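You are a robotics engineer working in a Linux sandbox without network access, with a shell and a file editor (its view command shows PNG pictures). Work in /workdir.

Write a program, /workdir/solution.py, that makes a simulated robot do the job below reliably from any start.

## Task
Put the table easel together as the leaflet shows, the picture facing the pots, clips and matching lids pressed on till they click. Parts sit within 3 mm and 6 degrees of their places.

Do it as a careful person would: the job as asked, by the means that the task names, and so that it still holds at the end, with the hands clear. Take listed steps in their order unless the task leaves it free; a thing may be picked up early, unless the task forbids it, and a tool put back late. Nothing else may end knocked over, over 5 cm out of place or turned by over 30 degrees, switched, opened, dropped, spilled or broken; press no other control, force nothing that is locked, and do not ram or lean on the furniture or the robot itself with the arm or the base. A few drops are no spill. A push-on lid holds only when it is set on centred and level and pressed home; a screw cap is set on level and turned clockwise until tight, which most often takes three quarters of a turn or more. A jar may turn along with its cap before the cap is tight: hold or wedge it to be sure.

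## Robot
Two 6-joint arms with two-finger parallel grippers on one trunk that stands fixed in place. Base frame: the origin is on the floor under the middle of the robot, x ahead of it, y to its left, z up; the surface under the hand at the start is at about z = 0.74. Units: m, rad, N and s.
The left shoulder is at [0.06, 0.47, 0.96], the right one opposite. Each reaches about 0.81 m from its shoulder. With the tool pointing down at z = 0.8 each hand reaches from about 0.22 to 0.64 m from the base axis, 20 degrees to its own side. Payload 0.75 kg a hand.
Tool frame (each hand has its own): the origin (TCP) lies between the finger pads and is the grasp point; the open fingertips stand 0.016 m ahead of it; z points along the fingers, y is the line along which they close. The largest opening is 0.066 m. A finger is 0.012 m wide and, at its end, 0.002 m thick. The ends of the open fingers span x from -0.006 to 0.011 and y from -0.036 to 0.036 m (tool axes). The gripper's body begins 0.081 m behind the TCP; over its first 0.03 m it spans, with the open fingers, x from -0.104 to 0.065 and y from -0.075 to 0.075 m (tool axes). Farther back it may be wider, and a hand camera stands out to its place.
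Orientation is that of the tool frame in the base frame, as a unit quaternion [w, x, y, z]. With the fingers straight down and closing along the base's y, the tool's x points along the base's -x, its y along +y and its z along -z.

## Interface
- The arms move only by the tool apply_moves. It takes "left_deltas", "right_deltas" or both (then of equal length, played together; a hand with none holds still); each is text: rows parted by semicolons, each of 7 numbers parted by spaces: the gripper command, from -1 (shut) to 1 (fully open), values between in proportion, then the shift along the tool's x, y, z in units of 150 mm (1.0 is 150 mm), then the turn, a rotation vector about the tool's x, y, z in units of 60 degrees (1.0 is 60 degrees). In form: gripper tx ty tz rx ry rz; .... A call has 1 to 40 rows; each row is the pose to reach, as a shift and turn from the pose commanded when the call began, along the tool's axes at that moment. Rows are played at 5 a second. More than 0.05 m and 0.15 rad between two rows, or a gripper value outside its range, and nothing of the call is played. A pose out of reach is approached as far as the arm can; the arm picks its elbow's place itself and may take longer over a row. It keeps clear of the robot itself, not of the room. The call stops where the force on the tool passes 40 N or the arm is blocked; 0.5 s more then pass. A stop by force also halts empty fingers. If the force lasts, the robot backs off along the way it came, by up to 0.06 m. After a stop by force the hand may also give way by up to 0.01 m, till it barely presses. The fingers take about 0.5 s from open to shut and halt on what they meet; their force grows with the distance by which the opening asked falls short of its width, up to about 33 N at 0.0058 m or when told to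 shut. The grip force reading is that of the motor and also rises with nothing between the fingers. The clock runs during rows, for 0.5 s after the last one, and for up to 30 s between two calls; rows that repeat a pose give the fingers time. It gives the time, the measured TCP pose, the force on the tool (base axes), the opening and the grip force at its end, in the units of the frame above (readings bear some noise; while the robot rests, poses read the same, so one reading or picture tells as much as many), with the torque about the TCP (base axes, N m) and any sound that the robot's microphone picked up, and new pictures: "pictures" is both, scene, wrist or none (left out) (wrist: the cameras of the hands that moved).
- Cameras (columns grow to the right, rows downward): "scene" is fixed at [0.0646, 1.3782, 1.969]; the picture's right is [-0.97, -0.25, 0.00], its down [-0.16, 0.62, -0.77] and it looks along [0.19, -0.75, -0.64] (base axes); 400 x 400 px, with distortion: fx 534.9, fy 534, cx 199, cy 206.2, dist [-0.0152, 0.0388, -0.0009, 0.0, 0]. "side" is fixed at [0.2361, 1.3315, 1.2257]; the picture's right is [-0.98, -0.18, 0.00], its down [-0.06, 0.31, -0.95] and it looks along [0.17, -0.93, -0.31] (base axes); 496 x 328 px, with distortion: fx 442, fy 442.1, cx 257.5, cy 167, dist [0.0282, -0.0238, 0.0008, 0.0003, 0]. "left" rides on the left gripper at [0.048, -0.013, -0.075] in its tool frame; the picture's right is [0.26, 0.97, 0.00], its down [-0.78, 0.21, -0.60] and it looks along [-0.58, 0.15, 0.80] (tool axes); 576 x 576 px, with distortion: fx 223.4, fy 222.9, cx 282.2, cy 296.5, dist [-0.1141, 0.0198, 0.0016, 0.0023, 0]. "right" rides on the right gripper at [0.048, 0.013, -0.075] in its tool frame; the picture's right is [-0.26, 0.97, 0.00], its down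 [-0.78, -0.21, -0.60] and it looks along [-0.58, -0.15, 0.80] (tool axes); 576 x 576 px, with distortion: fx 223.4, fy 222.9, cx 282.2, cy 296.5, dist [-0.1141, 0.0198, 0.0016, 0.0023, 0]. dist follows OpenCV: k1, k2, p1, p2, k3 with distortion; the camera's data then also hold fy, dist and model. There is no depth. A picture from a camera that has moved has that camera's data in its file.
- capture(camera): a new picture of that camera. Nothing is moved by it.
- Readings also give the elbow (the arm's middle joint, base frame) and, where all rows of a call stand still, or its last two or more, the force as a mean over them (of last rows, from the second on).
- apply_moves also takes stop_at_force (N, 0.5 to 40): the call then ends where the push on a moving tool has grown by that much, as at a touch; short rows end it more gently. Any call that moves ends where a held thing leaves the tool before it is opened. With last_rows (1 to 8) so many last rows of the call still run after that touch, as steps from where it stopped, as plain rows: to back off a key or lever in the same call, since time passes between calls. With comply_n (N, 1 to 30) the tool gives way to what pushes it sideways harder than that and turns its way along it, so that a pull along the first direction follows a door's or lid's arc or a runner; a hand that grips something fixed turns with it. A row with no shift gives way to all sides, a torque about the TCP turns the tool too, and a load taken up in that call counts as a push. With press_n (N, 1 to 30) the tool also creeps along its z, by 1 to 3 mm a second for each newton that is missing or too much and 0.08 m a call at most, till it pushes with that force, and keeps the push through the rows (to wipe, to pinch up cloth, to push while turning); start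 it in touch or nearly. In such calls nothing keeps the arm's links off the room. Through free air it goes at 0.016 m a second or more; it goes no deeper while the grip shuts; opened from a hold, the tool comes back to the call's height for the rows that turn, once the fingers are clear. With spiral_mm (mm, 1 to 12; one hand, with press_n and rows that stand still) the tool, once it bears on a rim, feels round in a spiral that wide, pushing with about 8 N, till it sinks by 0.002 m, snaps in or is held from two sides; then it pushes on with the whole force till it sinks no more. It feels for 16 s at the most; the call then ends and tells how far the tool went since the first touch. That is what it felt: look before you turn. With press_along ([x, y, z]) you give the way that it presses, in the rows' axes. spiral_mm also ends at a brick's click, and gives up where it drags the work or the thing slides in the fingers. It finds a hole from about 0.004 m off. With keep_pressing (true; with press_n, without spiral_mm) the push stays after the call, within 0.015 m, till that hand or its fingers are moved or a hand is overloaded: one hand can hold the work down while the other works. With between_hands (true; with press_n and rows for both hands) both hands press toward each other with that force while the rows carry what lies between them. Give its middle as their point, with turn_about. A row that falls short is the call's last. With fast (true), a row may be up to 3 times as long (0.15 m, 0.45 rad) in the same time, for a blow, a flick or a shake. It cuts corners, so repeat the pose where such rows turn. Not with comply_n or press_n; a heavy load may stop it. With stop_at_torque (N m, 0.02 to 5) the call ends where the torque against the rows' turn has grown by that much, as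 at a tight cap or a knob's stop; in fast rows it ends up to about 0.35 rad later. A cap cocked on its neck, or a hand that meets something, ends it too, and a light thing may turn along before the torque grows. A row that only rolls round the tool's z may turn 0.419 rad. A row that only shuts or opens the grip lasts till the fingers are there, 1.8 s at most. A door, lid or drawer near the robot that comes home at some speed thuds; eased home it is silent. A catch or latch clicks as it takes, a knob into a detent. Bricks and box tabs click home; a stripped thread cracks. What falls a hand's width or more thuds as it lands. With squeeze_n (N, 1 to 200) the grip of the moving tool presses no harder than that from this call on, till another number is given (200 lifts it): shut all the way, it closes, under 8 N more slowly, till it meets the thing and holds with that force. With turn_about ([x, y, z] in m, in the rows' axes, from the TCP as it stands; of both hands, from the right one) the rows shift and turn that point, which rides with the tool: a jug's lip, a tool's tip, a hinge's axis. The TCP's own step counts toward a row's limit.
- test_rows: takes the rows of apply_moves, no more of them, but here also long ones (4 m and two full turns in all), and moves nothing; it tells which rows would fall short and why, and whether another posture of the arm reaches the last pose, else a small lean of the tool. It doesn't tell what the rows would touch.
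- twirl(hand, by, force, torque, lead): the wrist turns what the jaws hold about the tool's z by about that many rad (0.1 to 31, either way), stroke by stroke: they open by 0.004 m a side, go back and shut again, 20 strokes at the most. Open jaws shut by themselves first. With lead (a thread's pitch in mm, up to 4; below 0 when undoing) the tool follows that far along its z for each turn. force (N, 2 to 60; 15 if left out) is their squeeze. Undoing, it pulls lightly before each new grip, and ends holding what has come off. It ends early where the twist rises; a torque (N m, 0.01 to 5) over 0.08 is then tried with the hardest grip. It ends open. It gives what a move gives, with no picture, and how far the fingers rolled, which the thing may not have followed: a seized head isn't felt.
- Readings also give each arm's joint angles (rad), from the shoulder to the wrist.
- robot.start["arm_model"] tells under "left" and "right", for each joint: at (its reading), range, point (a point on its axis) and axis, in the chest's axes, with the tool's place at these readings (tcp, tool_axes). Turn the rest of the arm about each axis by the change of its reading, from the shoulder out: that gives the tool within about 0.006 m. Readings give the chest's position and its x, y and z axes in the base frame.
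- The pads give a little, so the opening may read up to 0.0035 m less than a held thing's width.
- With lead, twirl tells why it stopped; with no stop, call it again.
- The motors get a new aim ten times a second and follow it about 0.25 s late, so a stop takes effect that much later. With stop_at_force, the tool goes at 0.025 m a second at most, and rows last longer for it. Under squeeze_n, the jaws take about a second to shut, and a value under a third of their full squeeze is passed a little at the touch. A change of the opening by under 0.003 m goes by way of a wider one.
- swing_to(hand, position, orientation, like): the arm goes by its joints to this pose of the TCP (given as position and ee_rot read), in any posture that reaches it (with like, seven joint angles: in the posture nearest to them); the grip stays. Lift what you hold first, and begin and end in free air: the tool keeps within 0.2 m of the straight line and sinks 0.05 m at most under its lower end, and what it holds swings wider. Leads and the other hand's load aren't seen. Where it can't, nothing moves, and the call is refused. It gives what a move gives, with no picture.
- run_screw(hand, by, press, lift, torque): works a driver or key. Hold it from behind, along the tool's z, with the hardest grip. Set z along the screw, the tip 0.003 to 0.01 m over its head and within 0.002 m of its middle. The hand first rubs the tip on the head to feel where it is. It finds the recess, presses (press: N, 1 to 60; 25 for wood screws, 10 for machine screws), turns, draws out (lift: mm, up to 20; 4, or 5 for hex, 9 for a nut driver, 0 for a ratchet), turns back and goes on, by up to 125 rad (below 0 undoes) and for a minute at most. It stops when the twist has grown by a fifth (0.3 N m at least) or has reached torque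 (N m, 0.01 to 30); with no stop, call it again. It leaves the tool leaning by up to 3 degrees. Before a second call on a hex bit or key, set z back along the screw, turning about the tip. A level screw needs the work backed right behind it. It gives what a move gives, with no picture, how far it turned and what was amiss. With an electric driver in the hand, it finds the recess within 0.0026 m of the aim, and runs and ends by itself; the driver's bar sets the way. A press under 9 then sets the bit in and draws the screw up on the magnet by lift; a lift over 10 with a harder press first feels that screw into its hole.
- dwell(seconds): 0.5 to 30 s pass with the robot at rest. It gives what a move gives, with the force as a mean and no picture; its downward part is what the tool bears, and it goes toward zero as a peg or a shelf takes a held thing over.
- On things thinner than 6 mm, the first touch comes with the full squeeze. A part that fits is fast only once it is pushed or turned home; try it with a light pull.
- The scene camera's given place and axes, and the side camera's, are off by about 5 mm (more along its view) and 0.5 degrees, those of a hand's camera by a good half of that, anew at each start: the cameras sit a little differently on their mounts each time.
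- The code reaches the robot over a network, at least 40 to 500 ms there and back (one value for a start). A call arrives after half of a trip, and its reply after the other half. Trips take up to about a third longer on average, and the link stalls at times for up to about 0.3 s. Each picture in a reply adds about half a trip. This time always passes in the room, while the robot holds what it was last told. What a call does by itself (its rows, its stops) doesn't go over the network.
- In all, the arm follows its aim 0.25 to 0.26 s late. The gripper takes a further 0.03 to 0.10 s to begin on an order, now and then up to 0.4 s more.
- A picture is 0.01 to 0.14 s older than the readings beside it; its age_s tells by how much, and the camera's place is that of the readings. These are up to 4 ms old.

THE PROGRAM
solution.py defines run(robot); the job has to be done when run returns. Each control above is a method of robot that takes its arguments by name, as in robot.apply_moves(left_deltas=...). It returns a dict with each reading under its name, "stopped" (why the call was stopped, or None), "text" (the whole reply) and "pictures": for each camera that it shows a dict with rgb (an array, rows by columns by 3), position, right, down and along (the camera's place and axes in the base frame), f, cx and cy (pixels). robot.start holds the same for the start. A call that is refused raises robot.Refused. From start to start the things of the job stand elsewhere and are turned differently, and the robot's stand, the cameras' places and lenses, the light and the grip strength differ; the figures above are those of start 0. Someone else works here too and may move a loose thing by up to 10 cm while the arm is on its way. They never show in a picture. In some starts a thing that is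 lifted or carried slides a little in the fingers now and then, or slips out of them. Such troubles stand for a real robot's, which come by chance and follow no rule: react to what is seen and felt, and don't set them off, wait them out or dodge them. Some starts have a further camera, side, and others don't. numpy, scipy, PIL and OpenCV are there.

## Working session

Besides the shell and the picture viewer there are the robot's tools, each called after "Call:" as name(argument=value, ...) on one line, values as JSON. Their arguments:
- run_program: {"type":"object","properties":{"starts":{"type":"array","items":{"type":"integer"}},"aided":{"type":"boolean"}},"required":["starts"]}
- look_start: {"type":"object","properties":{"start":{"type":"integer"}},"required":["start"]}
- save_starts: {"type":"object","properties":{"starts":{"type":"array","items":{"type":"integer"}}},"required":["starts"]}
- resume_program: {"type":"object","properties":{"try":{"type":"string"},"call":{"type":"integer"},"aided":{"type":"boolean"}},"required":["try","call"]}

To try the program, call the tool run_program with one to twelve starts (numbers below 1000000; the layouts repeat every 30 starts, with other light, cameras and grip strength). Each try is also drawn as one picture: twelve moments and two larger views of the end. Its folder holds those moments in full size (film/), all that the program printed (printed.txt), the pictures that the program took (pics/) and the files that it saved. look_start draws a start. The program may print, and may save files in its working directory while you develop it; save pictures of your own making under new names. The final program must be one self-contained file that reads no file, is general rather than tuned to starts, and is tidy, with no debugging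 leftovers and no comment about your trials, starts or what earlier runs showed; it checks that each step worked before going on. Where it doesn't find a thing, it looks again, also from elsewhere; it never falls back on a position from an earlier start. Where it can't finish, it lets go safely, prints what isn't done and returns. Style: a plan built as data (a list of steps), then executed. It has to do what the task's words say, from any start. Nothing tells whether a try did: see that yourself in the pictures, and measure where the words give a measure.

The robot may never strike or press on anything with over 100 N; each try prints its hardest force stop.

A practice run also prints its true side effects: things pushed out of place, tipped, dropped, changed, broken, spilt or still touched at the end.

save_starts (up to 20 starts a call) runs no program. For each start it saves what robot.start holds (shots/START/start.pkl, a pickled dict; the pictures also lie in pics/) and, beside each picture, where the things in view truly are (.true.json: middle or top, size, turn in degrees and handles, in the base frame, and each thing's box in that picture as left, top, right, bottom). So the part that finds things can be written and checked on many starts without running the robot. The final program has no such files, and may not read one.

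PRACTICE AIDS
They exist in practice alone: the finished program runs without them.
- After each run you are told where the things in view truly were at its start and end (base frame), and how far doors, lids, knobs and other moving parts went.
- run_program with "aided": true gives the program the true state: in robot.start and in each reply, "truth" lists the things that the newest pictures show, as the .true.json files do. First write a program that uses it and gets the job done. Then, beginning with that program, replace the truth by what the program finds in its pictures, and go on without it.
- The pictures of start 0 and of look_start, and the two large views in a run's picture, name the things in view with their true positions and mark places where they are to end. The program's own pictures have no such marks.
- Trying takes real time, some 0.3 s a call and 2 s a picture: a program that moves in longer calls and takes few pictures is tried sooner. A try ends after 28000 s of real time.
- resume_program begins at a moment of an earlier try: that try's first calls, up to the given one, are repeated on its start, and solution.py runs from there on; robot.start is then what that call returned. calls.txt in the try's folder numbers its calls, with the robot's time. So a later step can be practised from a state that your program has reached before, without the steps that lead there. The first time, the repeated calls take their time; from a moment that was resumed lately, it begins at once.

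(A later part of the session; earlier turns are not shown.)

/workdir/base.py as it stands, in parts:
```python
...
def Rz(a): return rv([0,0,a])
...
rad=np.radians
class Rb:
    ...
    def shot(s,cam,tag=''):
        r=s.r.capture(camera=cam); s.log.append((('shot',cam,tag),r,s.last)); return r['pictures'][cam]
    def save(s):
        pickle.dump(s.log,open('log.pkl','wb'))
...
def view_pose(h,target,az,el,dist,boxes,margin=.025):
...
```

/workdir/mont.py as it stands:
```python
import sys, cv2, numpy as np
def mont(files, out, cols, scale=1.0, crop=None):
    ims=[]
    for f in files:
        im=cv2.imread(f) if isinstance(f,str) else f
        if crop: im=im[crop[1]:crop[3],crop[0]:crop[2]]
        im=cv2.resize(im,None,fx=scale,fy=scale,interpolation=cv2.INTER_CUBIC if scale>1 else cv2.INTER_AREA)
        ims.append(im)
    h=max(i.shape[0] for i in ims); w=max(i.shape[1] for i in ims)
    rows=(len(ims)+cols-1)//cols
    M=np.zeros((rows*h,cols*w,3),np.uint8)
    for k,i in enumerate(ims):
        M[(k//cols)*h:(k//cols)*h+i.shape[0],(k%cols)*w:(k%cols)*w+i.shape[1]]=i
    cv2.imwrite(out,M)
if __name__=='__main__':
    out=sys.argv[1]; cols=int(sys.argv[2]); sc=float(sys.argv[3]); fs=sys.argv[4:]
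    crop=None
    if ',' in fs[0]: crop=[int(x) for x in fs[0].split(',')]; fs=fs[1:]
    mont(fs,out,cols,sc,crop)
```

View /workdir/v/m0.png

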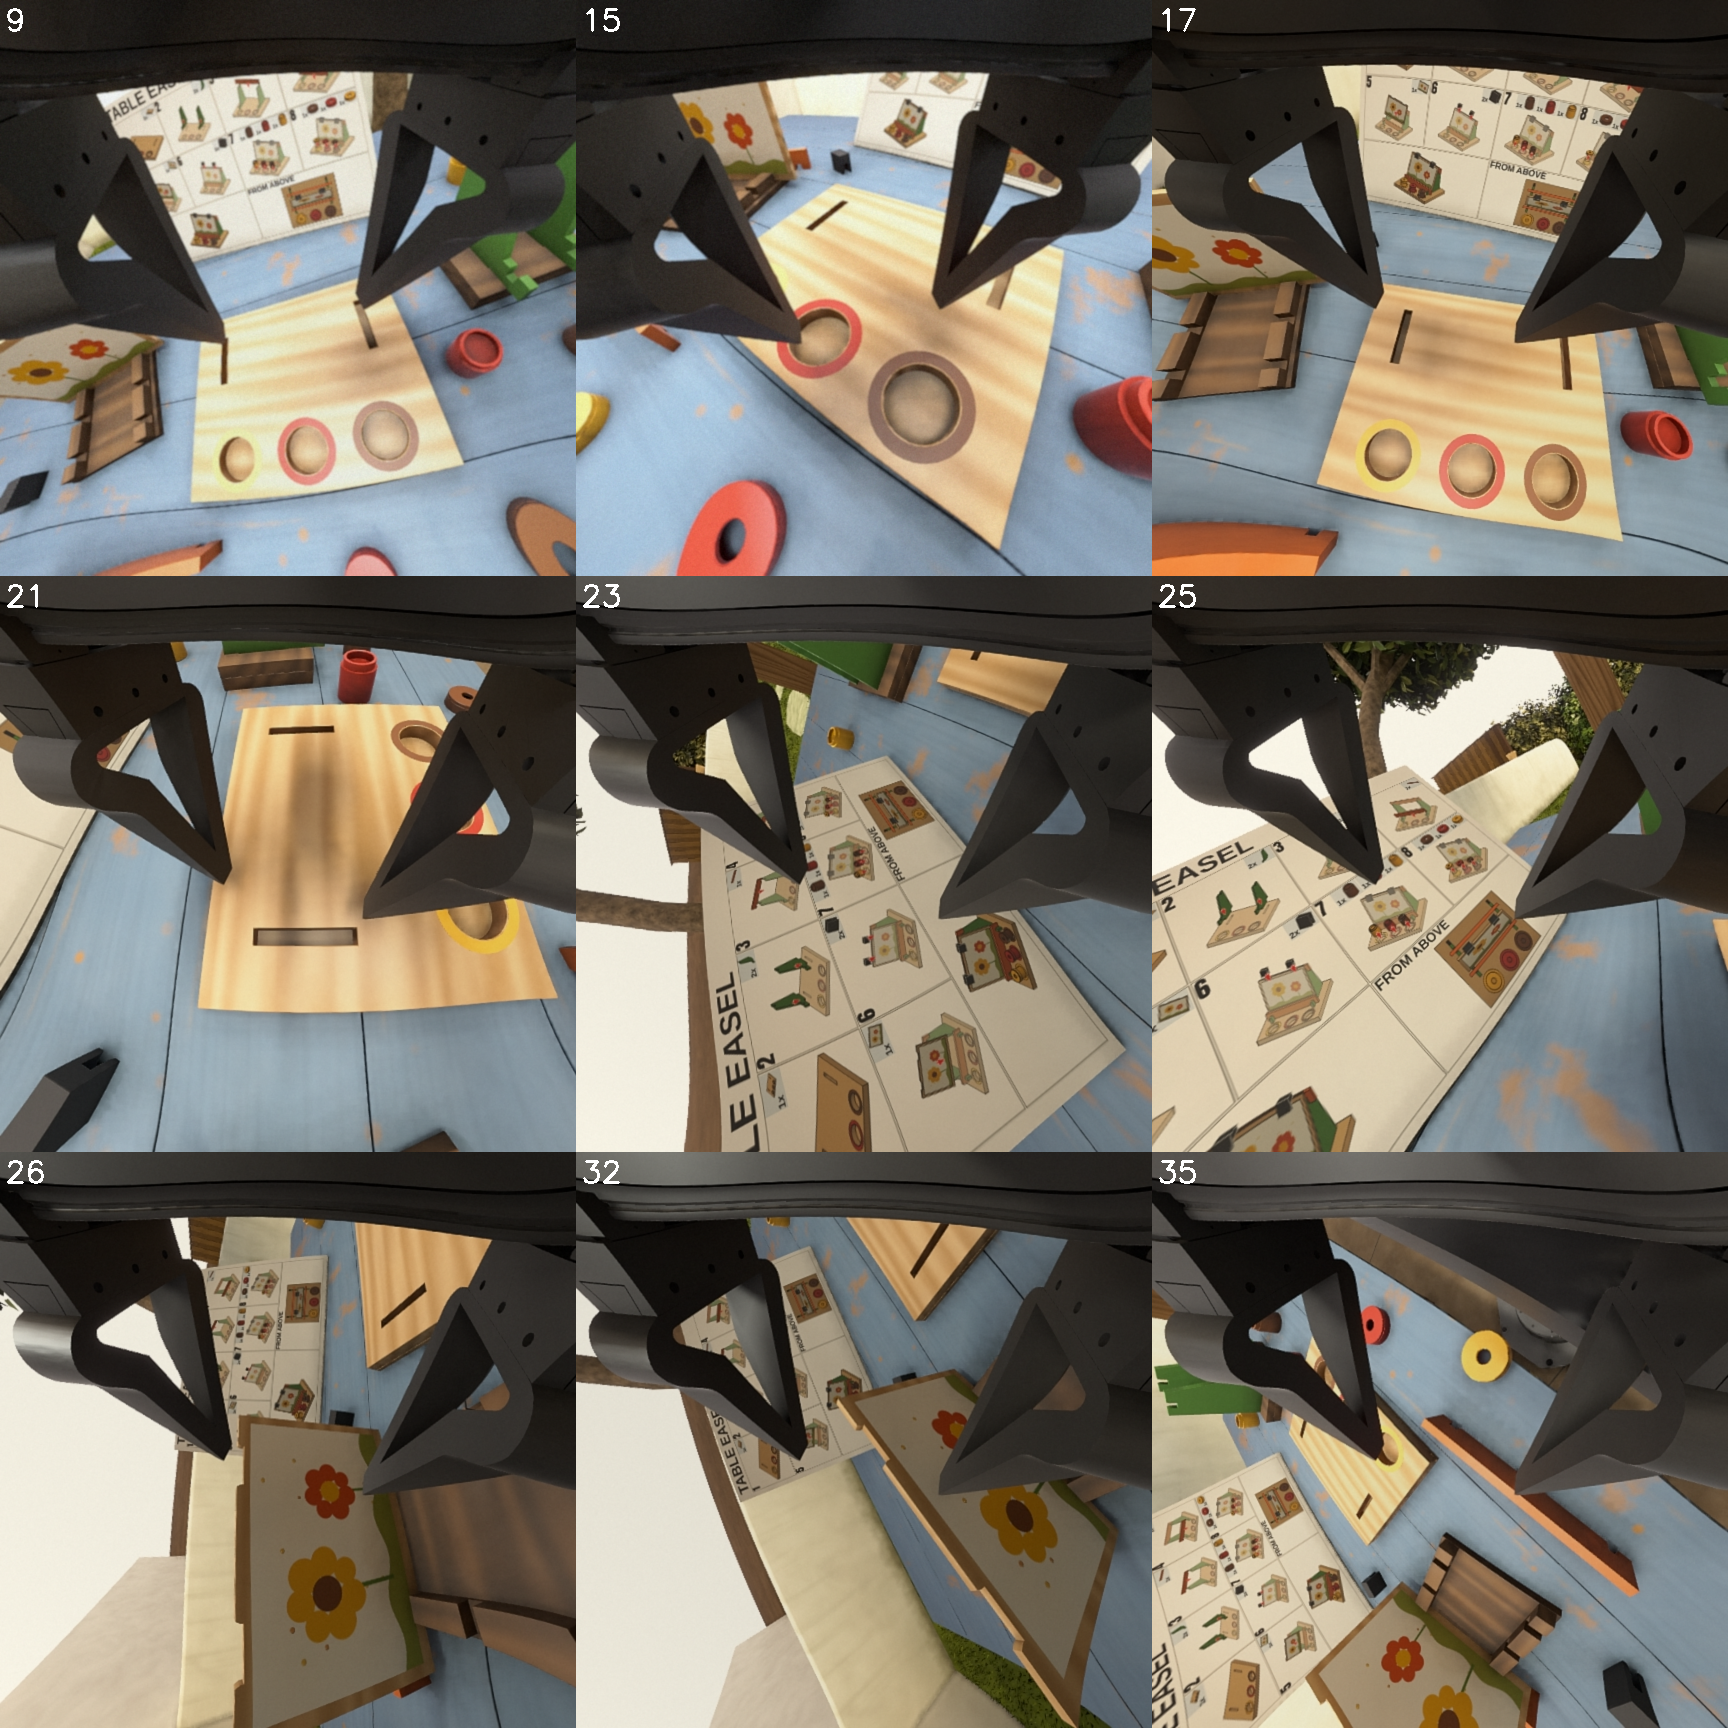

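```bash
cd /workdir; cat >> base.py <<'E'

class Cam:
    def __init__(s,P):
        s.p=np.array(P['position'],float); U,_,V=np.linalg.svd(np.c_[P['right'],P['down'],P['along']]); s.R=U@V
        s.f=np.array([P['f'],P.get('fy',P['f'])]); s.c=np.array([P['cx'],P['cy']]); s.d=np.array(P.get('dist',np.zeros(5)),float); s.rgb=P['rgb']
    def pc(s,Q):
        z=np.maximum(Q[...,2],1e-4); x=Q[...,0]/z; y=Q[...,1]/z; r=x*x+y*y; k1,k2,p1,p2,k3=s.d
        g=1+r*(k1+r*(k2+r*k3))
        return np.stack([x*g+2*p1*x*y+p2*(r+2*x*x),y*g+p1*(r+2*y*y)+2*p2*x*y],-1)*s.f+s.c
    def proj(s,X): return s.pc((np.asarray(X)-s.p)@s.R)
    def plane(s,o,u,v,n,res):
        U,V=np.meshgrid(np.arange(n[0]),np.arange(n[1]))
        X=np.array(o)+U[...,None]*res*np.array(u)+V[...,None]*res*np.array(v)
        m=s.proj(X).astype(np.float32)
        return cv2.remap(s.rgb,m[...,0],m[...,1],cv2.INTER_CUBIC)
def shots(run):
    L=pickle.load(open(f'runs/{run}/log.pkl','rb'))
    out=[]
    for e in L:
        if e[0][0]=='shot':
            c=Cam(e[1]['pictures'][e[0][1]]); c.h=e[0][1]; c.tag=e[0][2]; c.read=e[2]; out.append(c)
    return out
E
python3 - <<'E'
from base import *
from mont import mont
S=shots('005_start0')
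a=rad(-99); u=np.array([np.cos(a),np.sin(a),0]); n=np.array([-np.sin(a),np.cos(a),0])
t=rad(28); v=-(n*np.sin(t)+np.array([0,0,np.cos(t)]))
foot=np.array([.778,.045,.74])-n*.0965
o=foot-v*.32-u*.23
ims=[S[i].plane(o,u,v,(1150,900),.0004)[...,::-1] for i in (23,25)]
mont(ims,'v/a.png',1)
E
```

```text
(no output)
```

View /workdir/v/a.png

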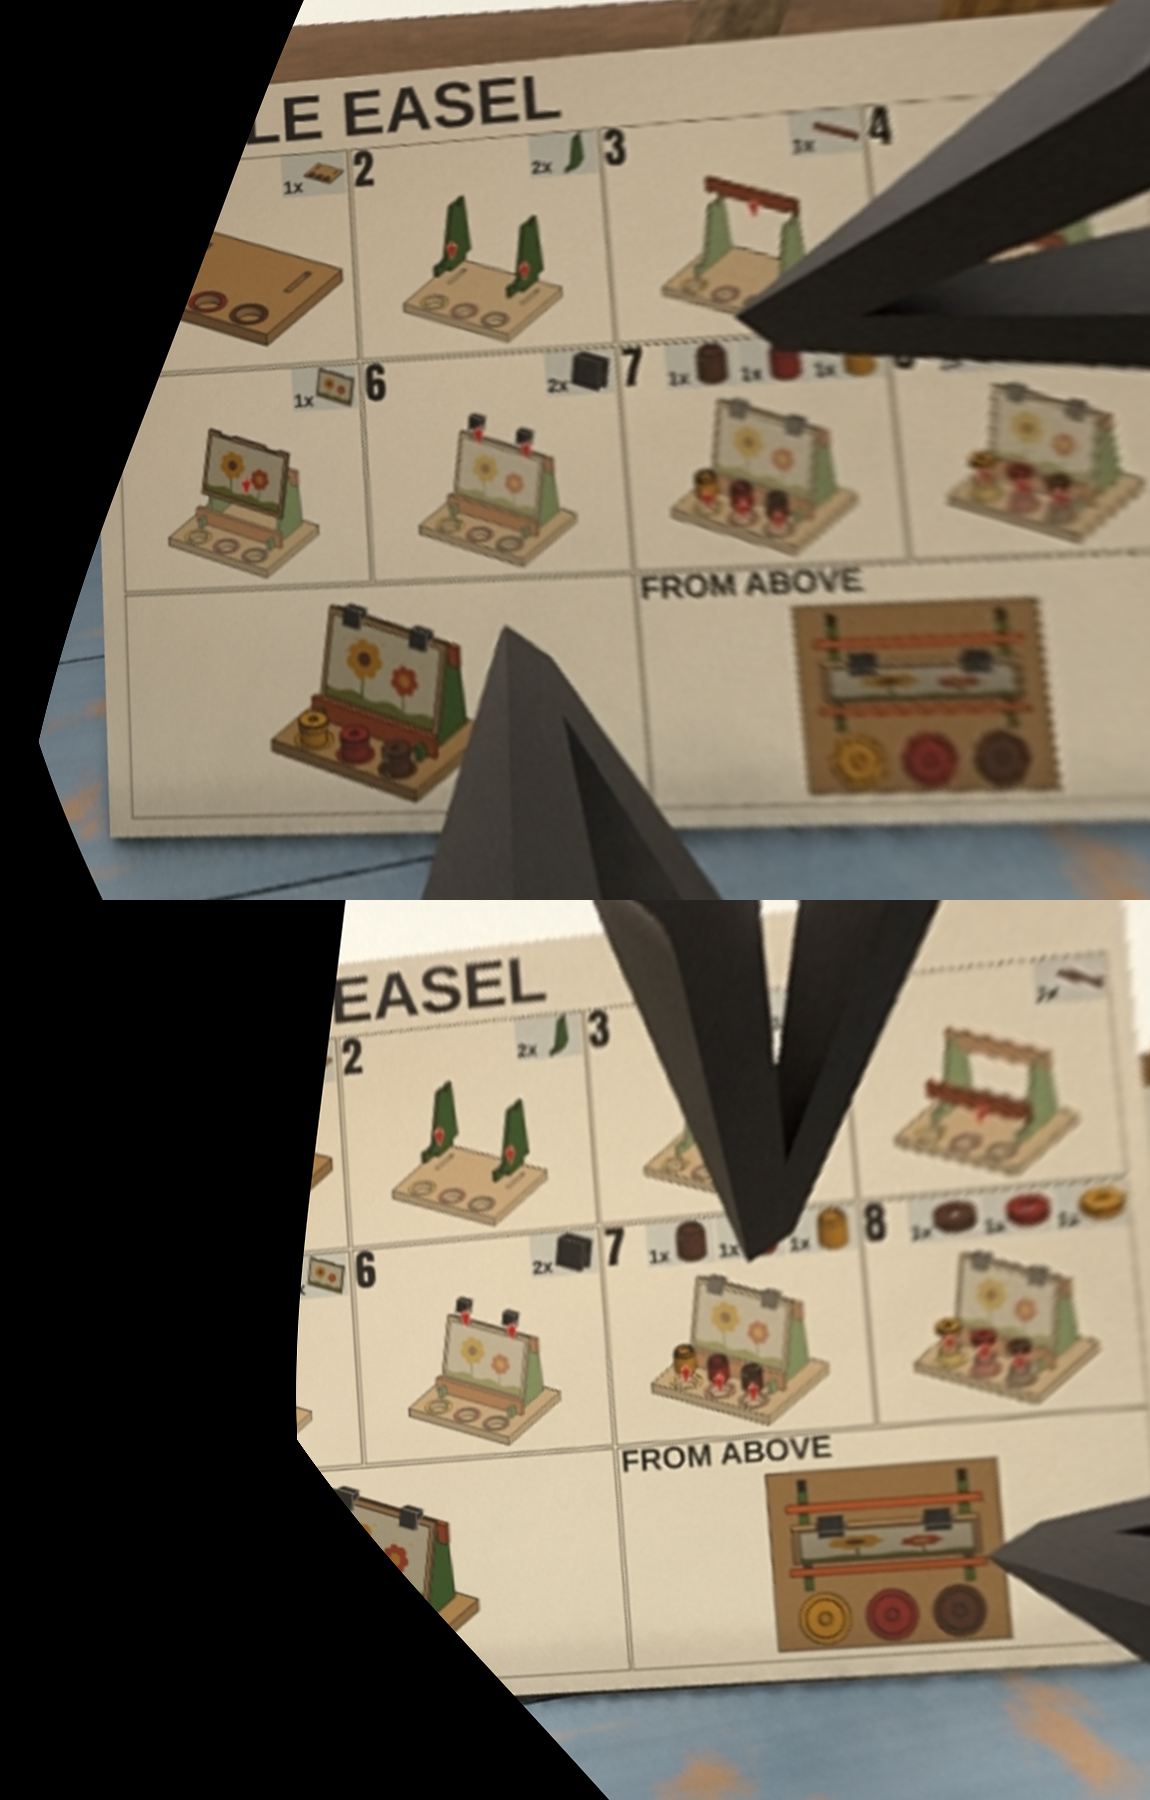

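```bash
cd /workdir
cat > meas.py <<'E'
from base import *
from scipy.ndimage import map_coordinates, gaussian_filter1d
def profile(img,uv,n,K,step=.5):
    s=np.arange(-K,K+1e-6,step); t=np.c_[-n[:,1],n[:,0]]
    acc=0
    for o in(-1,0,1):
        m=(uv[:,None]+n[:,None]*s[None,:,None]+t[:,None]*o).astype(np.float32)
        acc=acc+cv2.remap(img,m[...,0],m[...,1],cv2.INTER_CUBIC,borderMode=cv2.BORDER_REPLICATE)
    return s,acc/3
def edges(img,uv,n,K):
    s,P=profile(img,uv,n,K+2)
    G=np.linalg.norm(gaussian_filter1d(P,1.2,axis=1,order=1),axis=2)[:,3:-3]*2; s=s[3:-3]
    k=np.clip((G*np.exp(-.5*(s/K)**2)).argmax(1),1,len(s)-2); i=np.arange(len(k))
    a,b,c=G[i,k-1],G[i,k],G[i,k+1]; ok=(b>=a)&(b>=c)&(b>5)
    return s[k]+.25*(a-c)/np.minimum(a-2*b+c,-1e-6),ok,b
def finger_mask(c):
    g=cv2.GaussianBlur(c.rgb,(0,0),1.5).astype(int)
    m=((g.max(2)<105)&(g.max(2)-g.min(2)<26)).astype(np.uint8)
    return cv2.dilate(cv2.morphologyEx(m,cv2.MORPH_OPEN,np.ones((9,9))),np.ones((9,9)))
def seg(a,b,n):
    a,b=np.array(a,float),np.array(b,float); t=(np.arange(n)+.5)/n*.9+.05
    return a+t[:,None]*(b-a),np.tile((b-a)/np.linalg.norm(b-a),(n,1))
def circ(c,r,n):
    a=np.arange(n)*2*np.pi/n; return np.array(c)+r*np.c_[np.cos(a),np.sin(a),0*a],np.c_[-np.sin(a),np.cos(a),0*a]
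E
python3 - <<'E'
from meas import *
from mont import mont
S=shots('005_start0')
c=S[17]
# corners in flipped picture
uv=575-np.array([[1383-1152,288],[1318-1152,484],[1622-1152,540]])
R=Rz(rad(-92)); o=np.array([.438,.041,.76])
ims=[S[i].plane(o+R@[-.18,.15,0],R@[1,0,0],R@[0,-1,0],(720,600),.0005)[...,::-1].copy() for i in (17,21,9,15)]
for im in ims: cv2.rectangle(im,(100,95),(620,505),(0,0,255))
mont(ims,'v/a.png',2)
E
```

```text
(no output)
```

View /workdir/v/a.png

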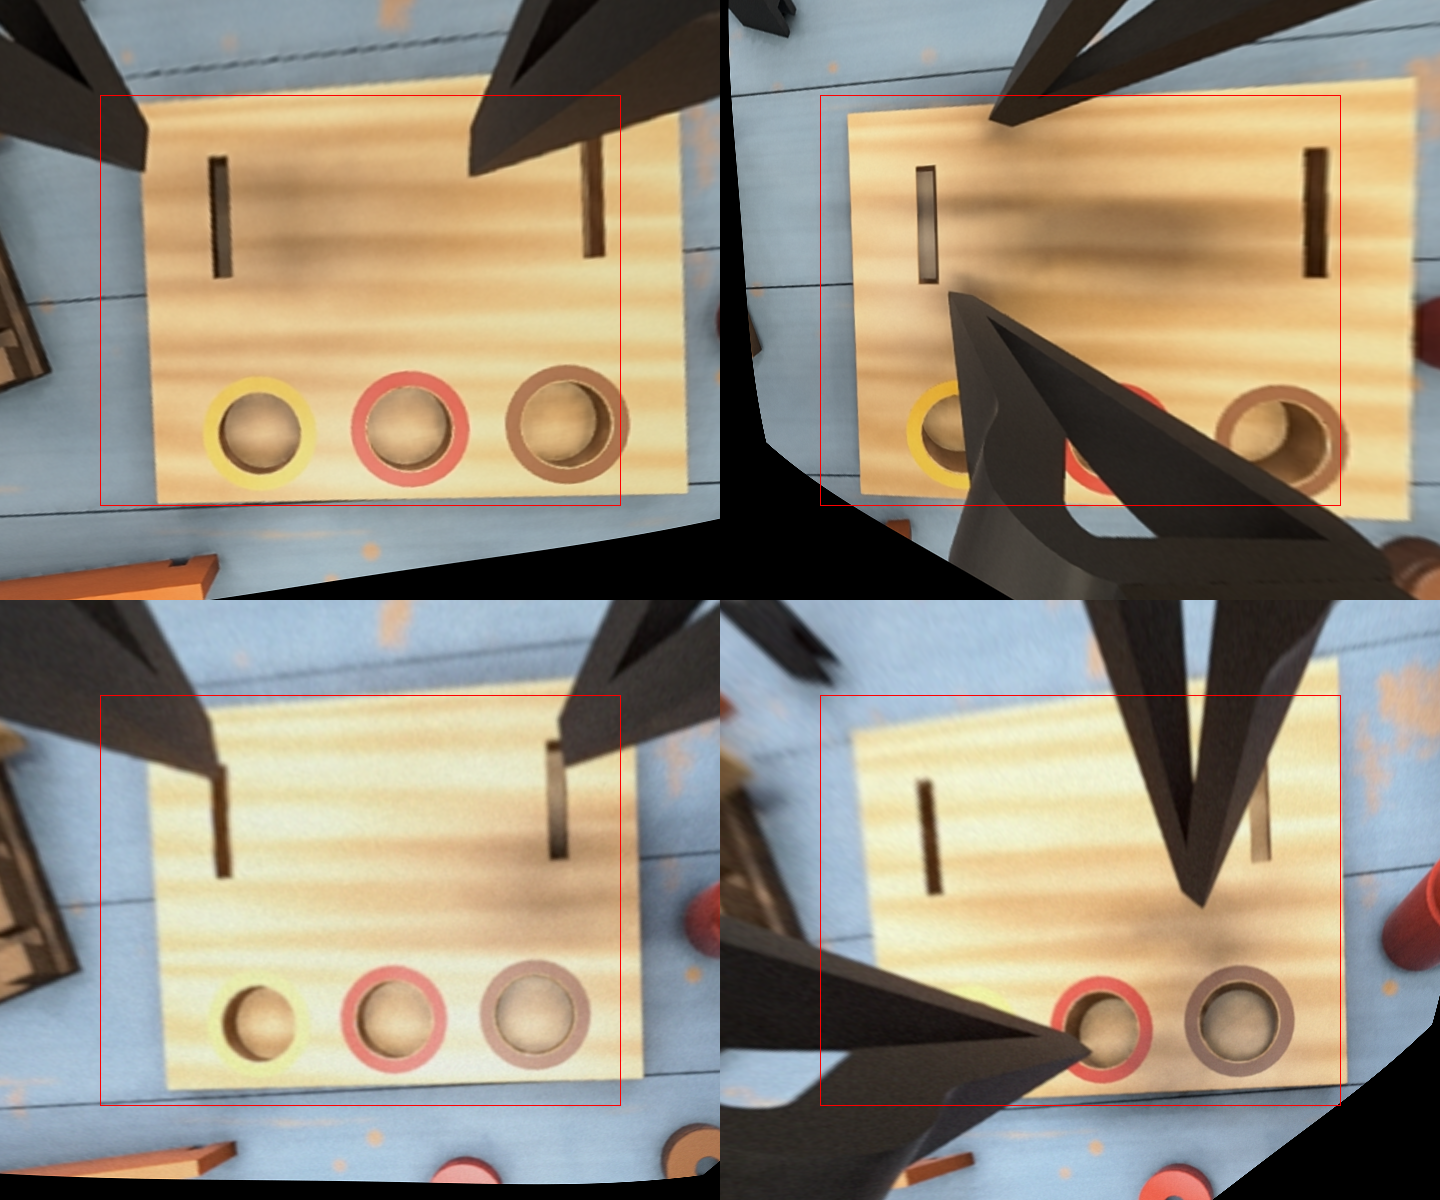

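```bash
cd /workdir; cat > fitbase.py <<'E'
from meas import *
from mont import mont
from scipy.optimize import least_squares
S=shots('005_start0')
RB=Rz(rad(-92)); OB=np.array([.438,.041,.76])
def model(g,outline=False):
    sx,sy0,sy1,sw,wx,wy,wr,rr=g
    P=[];T=[];I=[]
    def poly(c,n,i):
        for k in range(4):
            p,t=seg(c[k],c[(k+1)%4],n[k%2]);P.append(p);T.append(t);I.extend([i]*len(p))
    poly([(-.13,-.1025,0),(.13,-.1025,0),(.13,.1025,0),(-.13,.1025,0)],(30,24),0)
    for s in(-1,1): poly([(s*sx-sw/2,sy0,0),(s*sx+sw/2,sy0,0),(s*sx+sw/2,sy1,0),(s*sx-sw/2,sy1,0)],(3,14),1)
    for s in(-1,0,1):
        p,t=circ((s*wx,wy,0),rr,24);P.append(p);T.append(t);I.extend([2]*24)
    return np.vstack(P),np.vstack(T),np.array(I)
def cpose(c,x): 
    R=rv(x[3:])@c.R; return c.p+x[:3],R
def pj(c,x,P):
    p,R=cpose(c,x); return c.pc((P@RB.T+OB-p)@R)
def sample(c,x,P,T):
    uv=pj(c,x,P); d=pj(c,x,P+T*1e-4)-uv; d/=np.linalg.norm(d,axis=1)[:,None]+1e-12; n=np.c_[d[:,1],-d[:,0]]
    p,R=cpose(c,x); z=((P@RB.T+OB-p)@R)[:,2]
    ok=(z>.03)&(uv>8).all(1)&(uv<567).all(1); iu=np.clip(uv,0,575).astype(int); ok&=c.fm[iu[:,1],iu[:,0]]==0
    return uv,n,ok
g=np.array([.09,.012,.073,.0102,.075,-.066,.021,.029])
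def coarse(c,x):
    P,T,I=model(g); img=c.rgb.astype(np.float32)
    r,gr,b=img[...,0],img[...,1],img[...,2]
    W=np.dstack([((r>b+15)&(r>140)&(gr>.6*r)),(b>r+5),((r>gr*1.35)&(r>100))]).astype(np.float32)
    for K in(45,30,20,12,8):
        uv,n,ok=sample(c,x,P,T); ok&=I==0
        s,pr=profile(W,uv,-n,K,1.)   # picture is mirrored wrt. plane: -n is outward
        sc=np.zeros(pr.shape[:2])
        for k in range(3,len(s)-8): sc[:,k]=pr[:,max(0,k-5):k,0].mean(1)+pr[:,k:k+8,1].mean(1)-.3*abs(s[k])/K
        k=sc.argmax(1); ok&=sc.max(1)>1.2; tg=uv-n*s[k][:,None]
        if ok.sum()<15: return None
        x0=x.copy()
        x=least_squares(lambda x:np.r_[((pj(c,x,P[ok])-tg[ok])*n[ok]).sum(1),x[:3]/.01,x[3:]/.05],x,loss='cauchy',f_scale=K/6).x
    return x
def match(c,x,K):
    P,T,I=model(g); uv,n,ok=sample(c,x,P,T); d,o,w=edges(c.rgb.astype(np.float32),uv,n,K); ok&=o
    return ok,uv+n*d[:,None],n
if __name__=='__main__':
    V=[]
    for i in list(range(9,23))+[3,4,5,7,8,33,34,35,36,37]:
        c=S[i]; c.i=i; c.fm=finger_mask(c); x=coarse(c,np.zeros(6))
        if x is None: continue
        P,T,I=model(g)
        for K in(6,4,3,2):
            ok,tg,n=match(c,x,K)
            r=least_squares(lambda x:np.r_[((pj(c,x,P[ok])-tg[ok])*n[ok]).sum(1),x[:3]/.02,x[3:]/.1],x,loss='cauchy',f_scale=K/5); x=r.x
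        print(i,c.h,ok.sum(),np.round(np.median(abs(r.fun)),2),np.round(x[:3]*1e3,1),np.round(np.degrees(x[3:]),1))
        c.x=x; c.med=np.median(abs(r.fun))
        if 9<=i<23 and c.med<.5: V.append(c)
    for it in range(3):
        M=[match(c,c.x,2) for c in V]
        def res(z):
            P=model(z[:8])[0]; out=[]
            for k,(c,(ok,tg,n)) in enumerate(zip(V,M)):
                o=8+(c.h=='left')*6; dz=z[o:o+6]; f,cc,d=c.f,c.c,c.d
                c.f=f*(1+dz[0]); c.c=cc+dz[1:3]*100; c.d=d+[dz[3],dz[4],0,0,0]
                out.append(((pj(c,z[20+6*k:26+6*k],P[ok])-tg[ok])*n[ok]).sum(1)); c.f,c.c,c.d=f,cc,d
            return np.concatenate(out+[z[8:20]*(1e4 if it<2 else 1)])
        r=least_squares(res,np.r_[g,np.zeros(12),np.concatenate([c.x for c in V])],loss='cauchy',f_scale=.3,x_scale=.01)
        g[:]=r.x[:8]; print(np.round(g*1e3,2),np.round(r.x[8:20],4),np.median(abs(r.fun)),r.cost)
        if it<2:
          for k,c in enumerate(V): c.x=r.x[20+6*k:26+6*k]
    pickle.dump([(c.i,c.h,cpose(c,c.x),c.med) for c in S if hasattr(c,'x')],open('campose005.pkl','wb'))
    ims=[]
    for i in(17,21,15,22):
        c=S[i]; im=cv2.resize(c.rgb[...,::-1],None,fx=1.5,fy=1.5,interpolation=cv2.INTER_CUBIC)
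        for u in pj(c,c.x,model(g)[0]): cv2.circle(im,tuple(np.clip((u+.5)*1.5-.5,-99,9999).astype(int)),1,(255,0,0),-1)
        ims.append(im[:600])
    mont(ims,'v/a.png',2)
E
python3 fitbase.py
```

```text
9 right 169 0.21 [ 2.1 -5.6 11.2] [ 4.3  2.4 -1.8]
10 right 168 0.23 [-0.3 -5.8  6.4] [ 3.6  2.8 -2.7]
11 right 163 0.19 [ 1.1 -7.6  0.5] [ 2.1  4.  -1.9]
12 right 131 0.18 [-1.8 -7.3  2.9] [ 3.   3.7 -2.4]
13 right 95 0.15 [ 0.9 -5.1  8. ] [ 4.6  1.5 -2.4]
14 right 80 0.22 [-2.6 -5.2  2.5] [ 3.5  3.4 -2. ]
15 right 133 0.15 [-1.6 -2.4  8.9] [ 3.8  2.8 -2.6]
16 right 141 0.21 [-3.6 -3.4  4.6] [ 2.9  3.8 -1.9]
17 left 191 0.12 [5.3 4.9 0.7] [ 4.2  1.4 -2.4]
18 left 193 0.13 [ 9.2  8.1 -0.3] [ 4.3  1.3 -2.8]
19 left 163 0.15 [10.5  5.7  5.8] [ 4.8 -0.1 -0.5]
20 left 144 0.2 [13.8  6.9  4.7] [ 4.5 -1.9 -0.8]
21 left 149 0.12 [8.6 3.5 6.2] [ 4.4  1.2 -1.7]
22 left 70 0.08 [6.9 5.6 4.7] [ 4.8  1.1 -1.5]
3 right 121 0.14 [-0.4 -5.2  4. ] [ 4.2 -1.3 -3.3]
7 right 151 0.1 [-7.2 -4.1  1.6] [ 2.3  3.4 -3.4]
8 right 145 0.2 [-3.  -1.1  6.1] [ 3.5  2.4 -3.3]
34 left 137 0.14 [13.5  3.4  7.9] [ 2.8  2.2 -3.2]
35 left 131 0.12 [14.8  0.4 10.6] [ 3.2 -3.7 -1.6]
36 left 118 0.15 [-1.7 -0.5  9.7] [ 3.1 -5.4 -0.3]
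37 left 171 0.17 [13.4  7.8  5.2] [ 4.5  1.  -2.4]
[  90.09   11.99   72.7     9.92   75.13  -67.47 -182.15   28.93] [ 0.     -0.     -0.     -0.     -0.0003 -0.      0.     -0.     -0.
 -0.     -0.0002 -0.    ] 0.10016327417724773 26.155169083622166
[ 90.12  11.96  72.62   9.9   75.12 -67.61 208.08  28.92] [ 0.     -0.     -0.     -0.     -0.0003  0.      0.     -0.     -0.
 -0.     -0.0001 -0.    ] 0.09335569383949338 25.735369269003655
[ 90.11  11.97  72.65   9.9   75.14 -67.6  172.16  28.93] [ 0.0004 -0.0064 -0.0087 -0.0002  0.0001 -0.     -0.0006 -0.0065 -0.0076
 -0.0003  0.0002 -0.    ] 0.09032903081265677 25.564449206120987
```

```bash
cd /workdir; cat > fitarm.py <<'E'
from meas import *
from scipy.optimize import least_squares
S=shots('005_start0'); C=pickle.load(open('campose005.pkl','rb'))
L=pickle.load(open('runs/005_start0/log.pkl','rb'))
cmds=[];last=None
for e in L:
    if e[0][0]=='go': last=e
    else: cmds.append(last)
def camtool(h):
    v=[(Rq(c.read[h+'_ee_rot']).T@(c.p-c.read[h+'_position']),Rq(c.read[h+'_ee_rot']).T@c.R) for c in S if c.h==h]
    U,_,V=np.linalg.svd(np.mean([x[1] for x in v],0)); 
    print(h,np.mean([x[0] for x in v],0),np.std([x[0] for x in v],0),np.round(U@V,4))
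    return np.mean([x[0] for x in v],0),U@V
def levers(h,q):
    s=SG[h]; A=Rz(s*q[0]); e=SH[h]+A@Ry(q[1]+A1)@[0,0,L1]; B=A@Ry(q[1]+q[2]); w=e+B@[0,0,L2]; p,R=fk(h,q); m=w+R@[0,0,.09]
    u=A[:,0]; g=np.array([0,0,-1.]); ax=B@Rz(s*q[3])@[0,1,0]
    return np.array([0,((e-SH[h])*.4+(w-SH[h])*.3+(m-SH[h])*.3)@u,((w-e)*.5+(m-e)*.5)@u,np.cross(m-w,g)@B[:,2]*s,np.cross(m-w,g)@ax,0])
for h in('left','right'):
    cp,cR=camtool(h); D=[]
    for i,hh,(p,R),med in C:
        if hh!=h: continue
        c=S[i]; Rt=c.R@cR.T; pt=c.p-Rt@cp; q=ik(h,pt,Rt)
        Rt=R@cR.T; pt=p-Rt@cp; qt=ik(h,pt,Rt)
        qc=ik(h,*cmds[i][0][2:])
        print(i,np.round(q,2),np.round(np.degrees(qt-q),2),np.round(np.degrees(q-qc),1))
        D.append((q,p,R))
    for mode in(0,1,2):
        def res(z):
            o=[]
            for q,p,R in D:
                pt,Rt=fk(h,q+z[:6]+z[12:18]*levers(h,q))
                o+=[(pt+Rt@(cp+z[6:9])+z[18:21]-p)*1e3,np.degrees(lg(Rt@rv(z[9:12])@cR@R.T))*5]
            return np.concatenate(o+[z[:6]/.1,z[6:9]/.003,z[9:12]/.006,z[12:18]/(.2 if mode else 1e-6),z[18:21]/(.01 if mode==2 else 1e-6)])
        r=least_squares(res,np.zeros(21),x_scale=.01); z=r.x; e=r.fun[:len(D)*6].reshape(-1,6)
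        print(np.round(np.degrees(z[:6]),2),np.round(z[6:9]*1e3,1),np.round(np.degrees(z[9:12]),2),np.round(z[12:18],3),np.round(z[18:]*1e3,1),'rms',np.round(e.std(0)/[1,1,1,5,5,5],2))
E
python3 fitarm.py
```

```text
left [ 0.04789527 -0.01286124 -0.07467148] [0.00034685 0.00051902 0.00034582] [[ 2.573e-01 -7.759e-01 -5.759e-01]
 [ 9.663e-01  2.069e-01  1.530e-01]
 [ 4.000e-04 -5.959e-01  8.030e-01]]
17 [0.74 0.77 0.85 0.12 1.49 0.64] [-0.04  3.12 -5.92 -2.33  6.7  -1.71] [ 0.1 -0.  -0.4 -0.6  0.3  0.3]
18 [ 0.81  0.43  1.55  0.02  0.84 -0.06] [-0.38  1.43 -2.29 -2.02  4.66 -2.35] [-0.1  1.8 -0.6 -0.3  0.4  0.7]
19 [ 1.12  0.79  1.03 -0.52  1.31 -0.01] [-0.38  1.32 -2.27 -2.16  4.1  -2.79] [-0.  -0.3  0.2 -0.2  0.2 -0. ]
20 [ 1.1   0.64  1.63 -0.92  0.63  0.01] [-0.76  0.71 -1.06 -1.73  3.13 -2.97] [ 0.   2.  -0.5 -0.2  0.4 -0. ]
21 [ 0.78  0.97  0.84 -0.16  1.38 -1.01] [-0.27  3.14 -6.35 -2.3   6.77 -2.71] [ 0.1 -0.  -0.5 -0.4  0.4  0.4]
22 [ 0.81  0.81  1.22 -0.37  1.04  0.22] [-0.2   1.66 -3.25 -1.89  5.03 -2.78] [-0.1  2.2 -0.8 -0.1  0.5 -0.1]
34 [ 0.57  0.7   1.44  0.18  1.59 -0.57] [-0.27  2.27 -4.74 -2.94  6.14 -1.38] [ 0.1 -0.6 -0.7  0.   0.3  0.4]
35 [ 1.54  0.25  2.33 -1.07  1.08 -0.16] [-2.07 -0.1   0.14 -4.12  2.51 -2.34] [ 0.3 -6.6 -3.1  2.7  6.2 -7.5]
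36 [ 1.4  -0.07  2.66 -1.41  0.72  0.3 ] [ 2.69  0.86 -0.41 -0.16  6.39 -1.09] [  0.5  -8.   -4.1  13.6   2.9 -18.7]
37 [ 0.89  0.14  1.98 -0.21  1.07  0.04] [-1.33  1.65 -2.43 -2.13  4.24 -3.59] [ 1.9 -4.4 -4.5 -0.9  7.1  0.7]
[-0.6   0.76 -1.1  -2.26  3.24 -2.42] [-1.7 -1.  -2.4] [-0.03  0.63  0.03] [ 0. -0. -0.  0. -0. -0.] [ 0. -0.  0.] rms [4.91 3.73 1.53 0.38 0.35 0.31]
[-0.46  0.59  0.39 -2.28  3.55 -2.3 ] [-0.7  0.  -2.3] [-0.06  0.52  0.01] [ 0.     0.021 -0.127  0.037  0.023 -0.   ] [ 0. -0.  0.] rms [4.87 3.18 1.99 0.37 0.37 0.33]
[ 0.14  0.24  0.03 -2.09  3.21 -1.7 ] [ 0.2 -0.3 -6. ] [-0.25  0.34  0.01] [ 0.    -0.     0.001  0.034 -0.12  -0.   ] [ 9.8 -1.6 -2.8] rms [4.91 1.38 0.77 0.17 0.35 0.31]
right [ 0.04815948  0.01302403 -0.07475803] [0.00030713 0.00037343 0.00035826] [[-2.553e-01 -7.762e-01 -5.765e-01]
 [ 9.669e-01 -2.053e-01 -1.518e-01]
 [-5.000e-04 -5.962e-01  8.028e-01]]
3 [0.04 0.52 1.37 0.57 1.36 0.01] [-1.74 -1.39  2.59  4.82 -2.19 -1.5 ] [-0.3 -0.4  0.1  0.7  0.4 -0.4]
7 [ 1.33  0.56  1.73 -0.67  1.01  0.23] [-0.6  -1.56  1.26  4.51 -1.15  0.39] [-0.1 -1.2 -0.7 -0.1  0.9 -0.3]
8 [ 1.02  0.59  1.57 -0.06  1.06  0.  ] [-1.17 -1.8   1.73  4.62 -1.58 -0.46] [ 0.4 -1.1 -1.  -0.1  1.1  0.3]
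9 [0.84 0.75 0.9  0.13 1.27 0.7 ] [-1.1  -2.85  3.83  4.14 -2.76  0.11] [ 0.3 -0.5 -1.1 -0.2  1.6  0.1]
10 [ 0.97  0.48  1.55 -0.16  0.63 -0.04] [-1.09 -2.13  2.47  4.25 -1.95  0.16] [-0.   1.4 -1.   0.3  1.  -0.1]
11 [ 1.29  0.91  0.92 -0.72  1.23 -1.35] [-0.9  -1.95  1.95  4.38 -0.89  0.56] [-0.1 -0.7 -0.6  0.3  0.6 -0.5]
12 [ 1.14  0.85  1.16 -0.65  0.84 -0.02] [-0.9  -2.34  3.1   3.77 -1.95  1.07] [ 0.2  1.8 -1.3  0.3  1.1 -0.9]
13 [0.69 0.95 0.83 0.16 1.25 0.53] [-1.16 -3.29  5.13  4.23 -3.59 -0.22] [ 0.2 -0.3 -1.2  0.1  1.4 -0. ]
14 [ 1.    0.95  0.93 -0.56  1.17  0.2 ] [-0.9  -2.77  4.1   4.   -2.53  1.18] [-0.1 -0.  -1.   0.6  0.9 -0.7]
15 [ 0.97  0.91  0.94 -0.02  1.23  0.11] [-1.1  -2.72  3.78  4.46 -2.77  0.1 ] [ 0.3  1.5 -0.8 -0.4  0.6  0.4]
16 [ 1.22  0.92  0.96 -0.57  1.27  0.39] [-0.72 -2.33  2.97  4.29 -1.85  0.99] [-0.1 -0.6 -1.4  0.2  0.9 -0.9]
[-0.99 -0.6   0.88  4.04 -1.38  0.39] [ 3.4 -1.2 -6. ] [-0.32 -0.4   0.02] [-0. -0.  0.  0.  0. -0.] [-0. -0. -0.] rms [0.55 1.6  1.93 0.14 0.17 0.24]
[-1.03  0.23 -0.73  4.01 -1.48  0.34] [ 3.3 -0.8 -5.6] [-0.31 -0.3   0.02] [-0.    -0.04   0.109  0.062 -0.07  -0.   ] [-0. -0. -0.] rms [0.59 1.25 1.84 0.2  0.18 0.21]
[-1.26  0.24 -1.06  4.08 -1.07  0.05] [ 1.3 -0.6 -3.3] [-0.31 -0.19  0.01] [ 0.    -0.037  0.085  0.022 -0.037 -0.   ] [-4.9 -2.2 -1.2] rms [0.68 0.59 1.74 0.12 0.09 0.14]
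```

```bash
cd /workdir; cat > cal005.py <<'E'
from meas import *
def levers(h,q):
    s=SG[h]; A=Rz(s*q[0]); e=SH[h]+A@Ry(q[1]+A1)@[0,0,L1]; B=A@Ry(q[1]+q[2]); w=e+B@[0,0,L2]; p,R=fk(h,q); m=w+R@[0,0,.09]
    u=A[:,0]; g=np.array([0,0,-1.]); ax=B@Rz(s*q[3])@[0,1,0]
    return np.array([0,((e-SH[h])*.4+(w-SH[h])*.3+(m-SH[h])*.3)@u,((w-e)*.5+(m-e)*.5)@u,np.cross(m-w,g)@B[:,2]*s,np.cross(m-w,g)@ax,0])
CR={'left':np.array([[.2564,-.776,-.5762],[.9666,.2061,.1528],[0,-.596,.803]]),'right':np.array([[-.2564,-.776,-.5762],[.9666,-.2061,-.1528],[0,-.596,.803]])}
for h in CR: U,_,V=np.linalg.svd(CR[h]); CR[h]=U@V
Z={'right':np.r_[rad([-1.26,.24,-1.06,4.08,-1.07,.05]),np.array([1.3,-.6,-3.3])/1e3,rad([-.31,-.19,.01]),[0,-.037,.085,.022,-.037,0],np.array([-4.9,-2.2,-1.2])/1e3],
'left':np.r_[rad([.14,.24,.03,-2.09,3.21,-1.7]),np.array([.2,-.3,-6])/1e3,rad([-.25,.34,.01]),[0,0,0,.034,-.12,0],np.array([9.8,-1.6,-2.8])/1e3]}
def fix(c):
    h=c.h;z=Z[h];Rt=c.R@CR[h].T; q=ik(h,c.p-Rt@CAMP[h],Rt); pt,Rt=fk(h,q+z[:6]+z[12:18]*levers(h,q))
    c.p=pt+Rt@(CAMP[h]+z[6:9])+z[18:21]; c.R=Rt@rv(z[9:12])@CR[h]; c.c=c.c-.7; return c
def gridded(im,u0,v0,res,step=10):
    im=im[...,::-1].copy()
    for k in range(-300,300,step):
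        x=int(round((k/1e3-u0)/res)); y=int(round((v0-k/1e3)/res))
        if 0<=x<im.shape[1]: im[::4,x]=(0,0,255); cv2.putText(im,str(k),(x,10),0,.35,(0,0,0))
        if 0<=y<im.shape[0]: im[y,::4]=(0,0,255); cv2.putText(im,str(k),(0,y),0,.35,(0,0,0))
    return im
E
python3 - <<'E'
from cal005 import *
from mont import mont
S=[fix(c) for c in shots('005_start0')]
R=Rz(rad(-89)); o=np.array([.507,-.274,.757])+R@[.0045,0,0]
ims=[gridded(S[i].plane(o+R@[0,-.08,.17],R@[0,1,0],R@[0,0,-1],(640,720),.00025),-.08,.17,.00025) for i in (0,1,2)]
mont(ims,'v/a.png',3)
E
```

```text
(no output)
```

View /workdir/v/a.png

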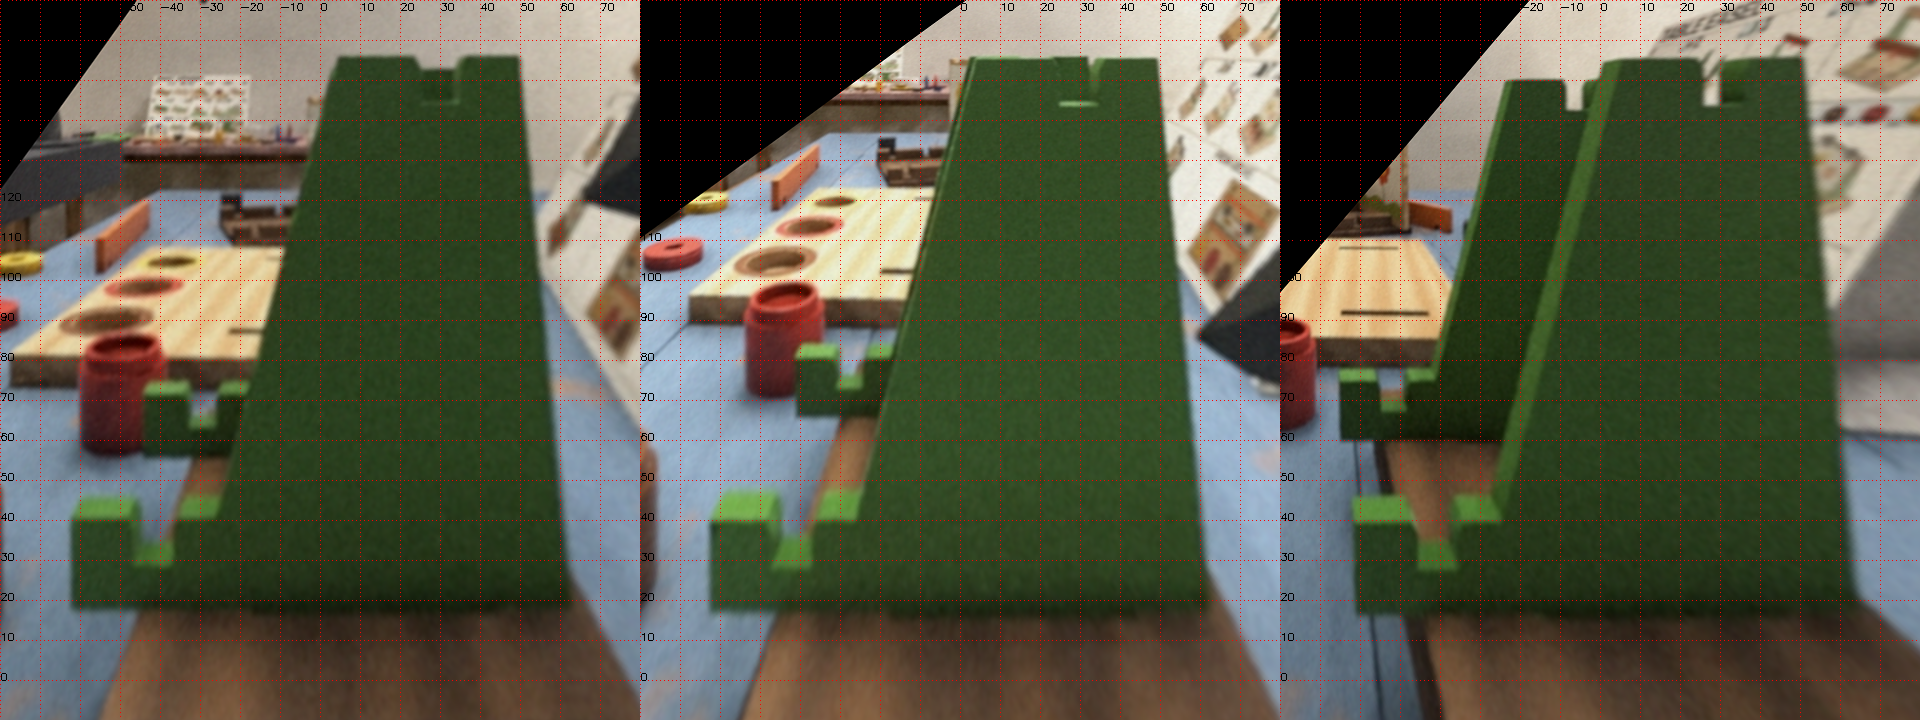

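```bash
cd /workdir; cat > solution.py <<'E'
import sys,os
sys.path.insert(0,'/workdir')
from cal005 import *
def tool_for(h,p,R):
    z=Z[h]; q=ik(h,np.array(p)-z[18:21],R); q=q-z[:6]-z[12:18]*levers(h,q); return q
def run(robot):
    b=Rb(robot)
    T=robot.start['truth']; boxes=T
    def swing(h,q):
        p,R=fk(h,q); r=robot.swing_to(hand=h,position=[float(x) for x in p],orientation=qR(R),like=[float(x) for x in np.insert(q,2,0)]); b.rec(('swing',h,p,R),r); b.cmd[h]=(p,R); print(r['clock'],np.round(q6(r[h+'_joint angles'])-q,3)); 
    def one(h,q,hold=0,**kw):
        p,R=fk(h,q); p0,R0=b.cmd[h]
        row=' '.join('%.6f'%x for x in [b.grip[h],*(R0.T@(p-p0)/.15),*(lg(R0.T@R)/(np.pi/3))])
        r=robot.apply_moves(**{h+'_deltas':';'.join([row]*(1+hold))},**kw); b.rec(('one',h,q),r); b.cmd[h]=(p,R); return r
    swing('left',ik('left',[.3,.55,1.08],DOWN))
    h='right'; q=ik(h,[.40,-.12,1.0],DOWN); swing(h,q)
    for d in [.01]*6+[-.004]*20+[.004]*20+[0]*3+[-.08,0,0,.08,0,0]:
        q=q+d*np.array([1,1,-1,1,1,1]); one(h,q)
    for k in range(3): b.rec(('one',h,q),robot.dwell(seconds=3))
    # finger pictures over plain table
    swing(h,ik(h,[.45,-.5,.88],DOWN))
    q=ik(h,[.45,-.5,.88],DOWN)
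    for g in(1,.6,.2,-.2,-.6,-1,1):
        b.grip[h]=g; one(h,q,3); b.shot(h,'fing')
    swing(h,ik(h,[.36,-.1,1.02],DOWN))
    # look at right hand with left camera
    for tgt,yaw in((0,0),(0,-45),(0,-90),(0,45)):
        jgo(b,h,[ik(h,[.36,-.1,1.02],Rz(rad(yaw))@DOWN)])
        if yaw==0: swing('left',view_pose('left',[.36,-.1,1.09],rad(90),rad(5),.26,boxes))
        b.shot('left','hand')
    swing('left',ik('left',[.3,.55,1.08],DOWN))
    # push the base
    b.grip[h]=-1
    c=np.array([.438,.041,0])+Rz(rad(-92))@[.075,-.0675,0]
    R=Rz(rad(45))@DOWN
    jgo(b,h,[tool_for(h,c+[0,0,.85],R)]); jgo(b,h,[tool_for(h,c+[0,0,.79],R)]); b.shot(h,'well')
    for z in(.78,.772,.768):
        jgo(b,h,[tool_for(h,c+[0,0,z],R)]); print(b.last['right_position'])
    b.shot(h,'well')
    for x in np.arange(.005,.06,.005):
        jgo(b,h,[tool_for(h,c+[-x,0,.768],R)]); print([t for t in b.last['truth'] if t['name']=='easel base'])
    b.shot(h,'well')
    jgo(b,h,[tool_for(h,c+[-.05,0,.9],R)]);b.shot(h,'well');b.shot('scene')
    b.save()
E
```

```text
(no output)
```

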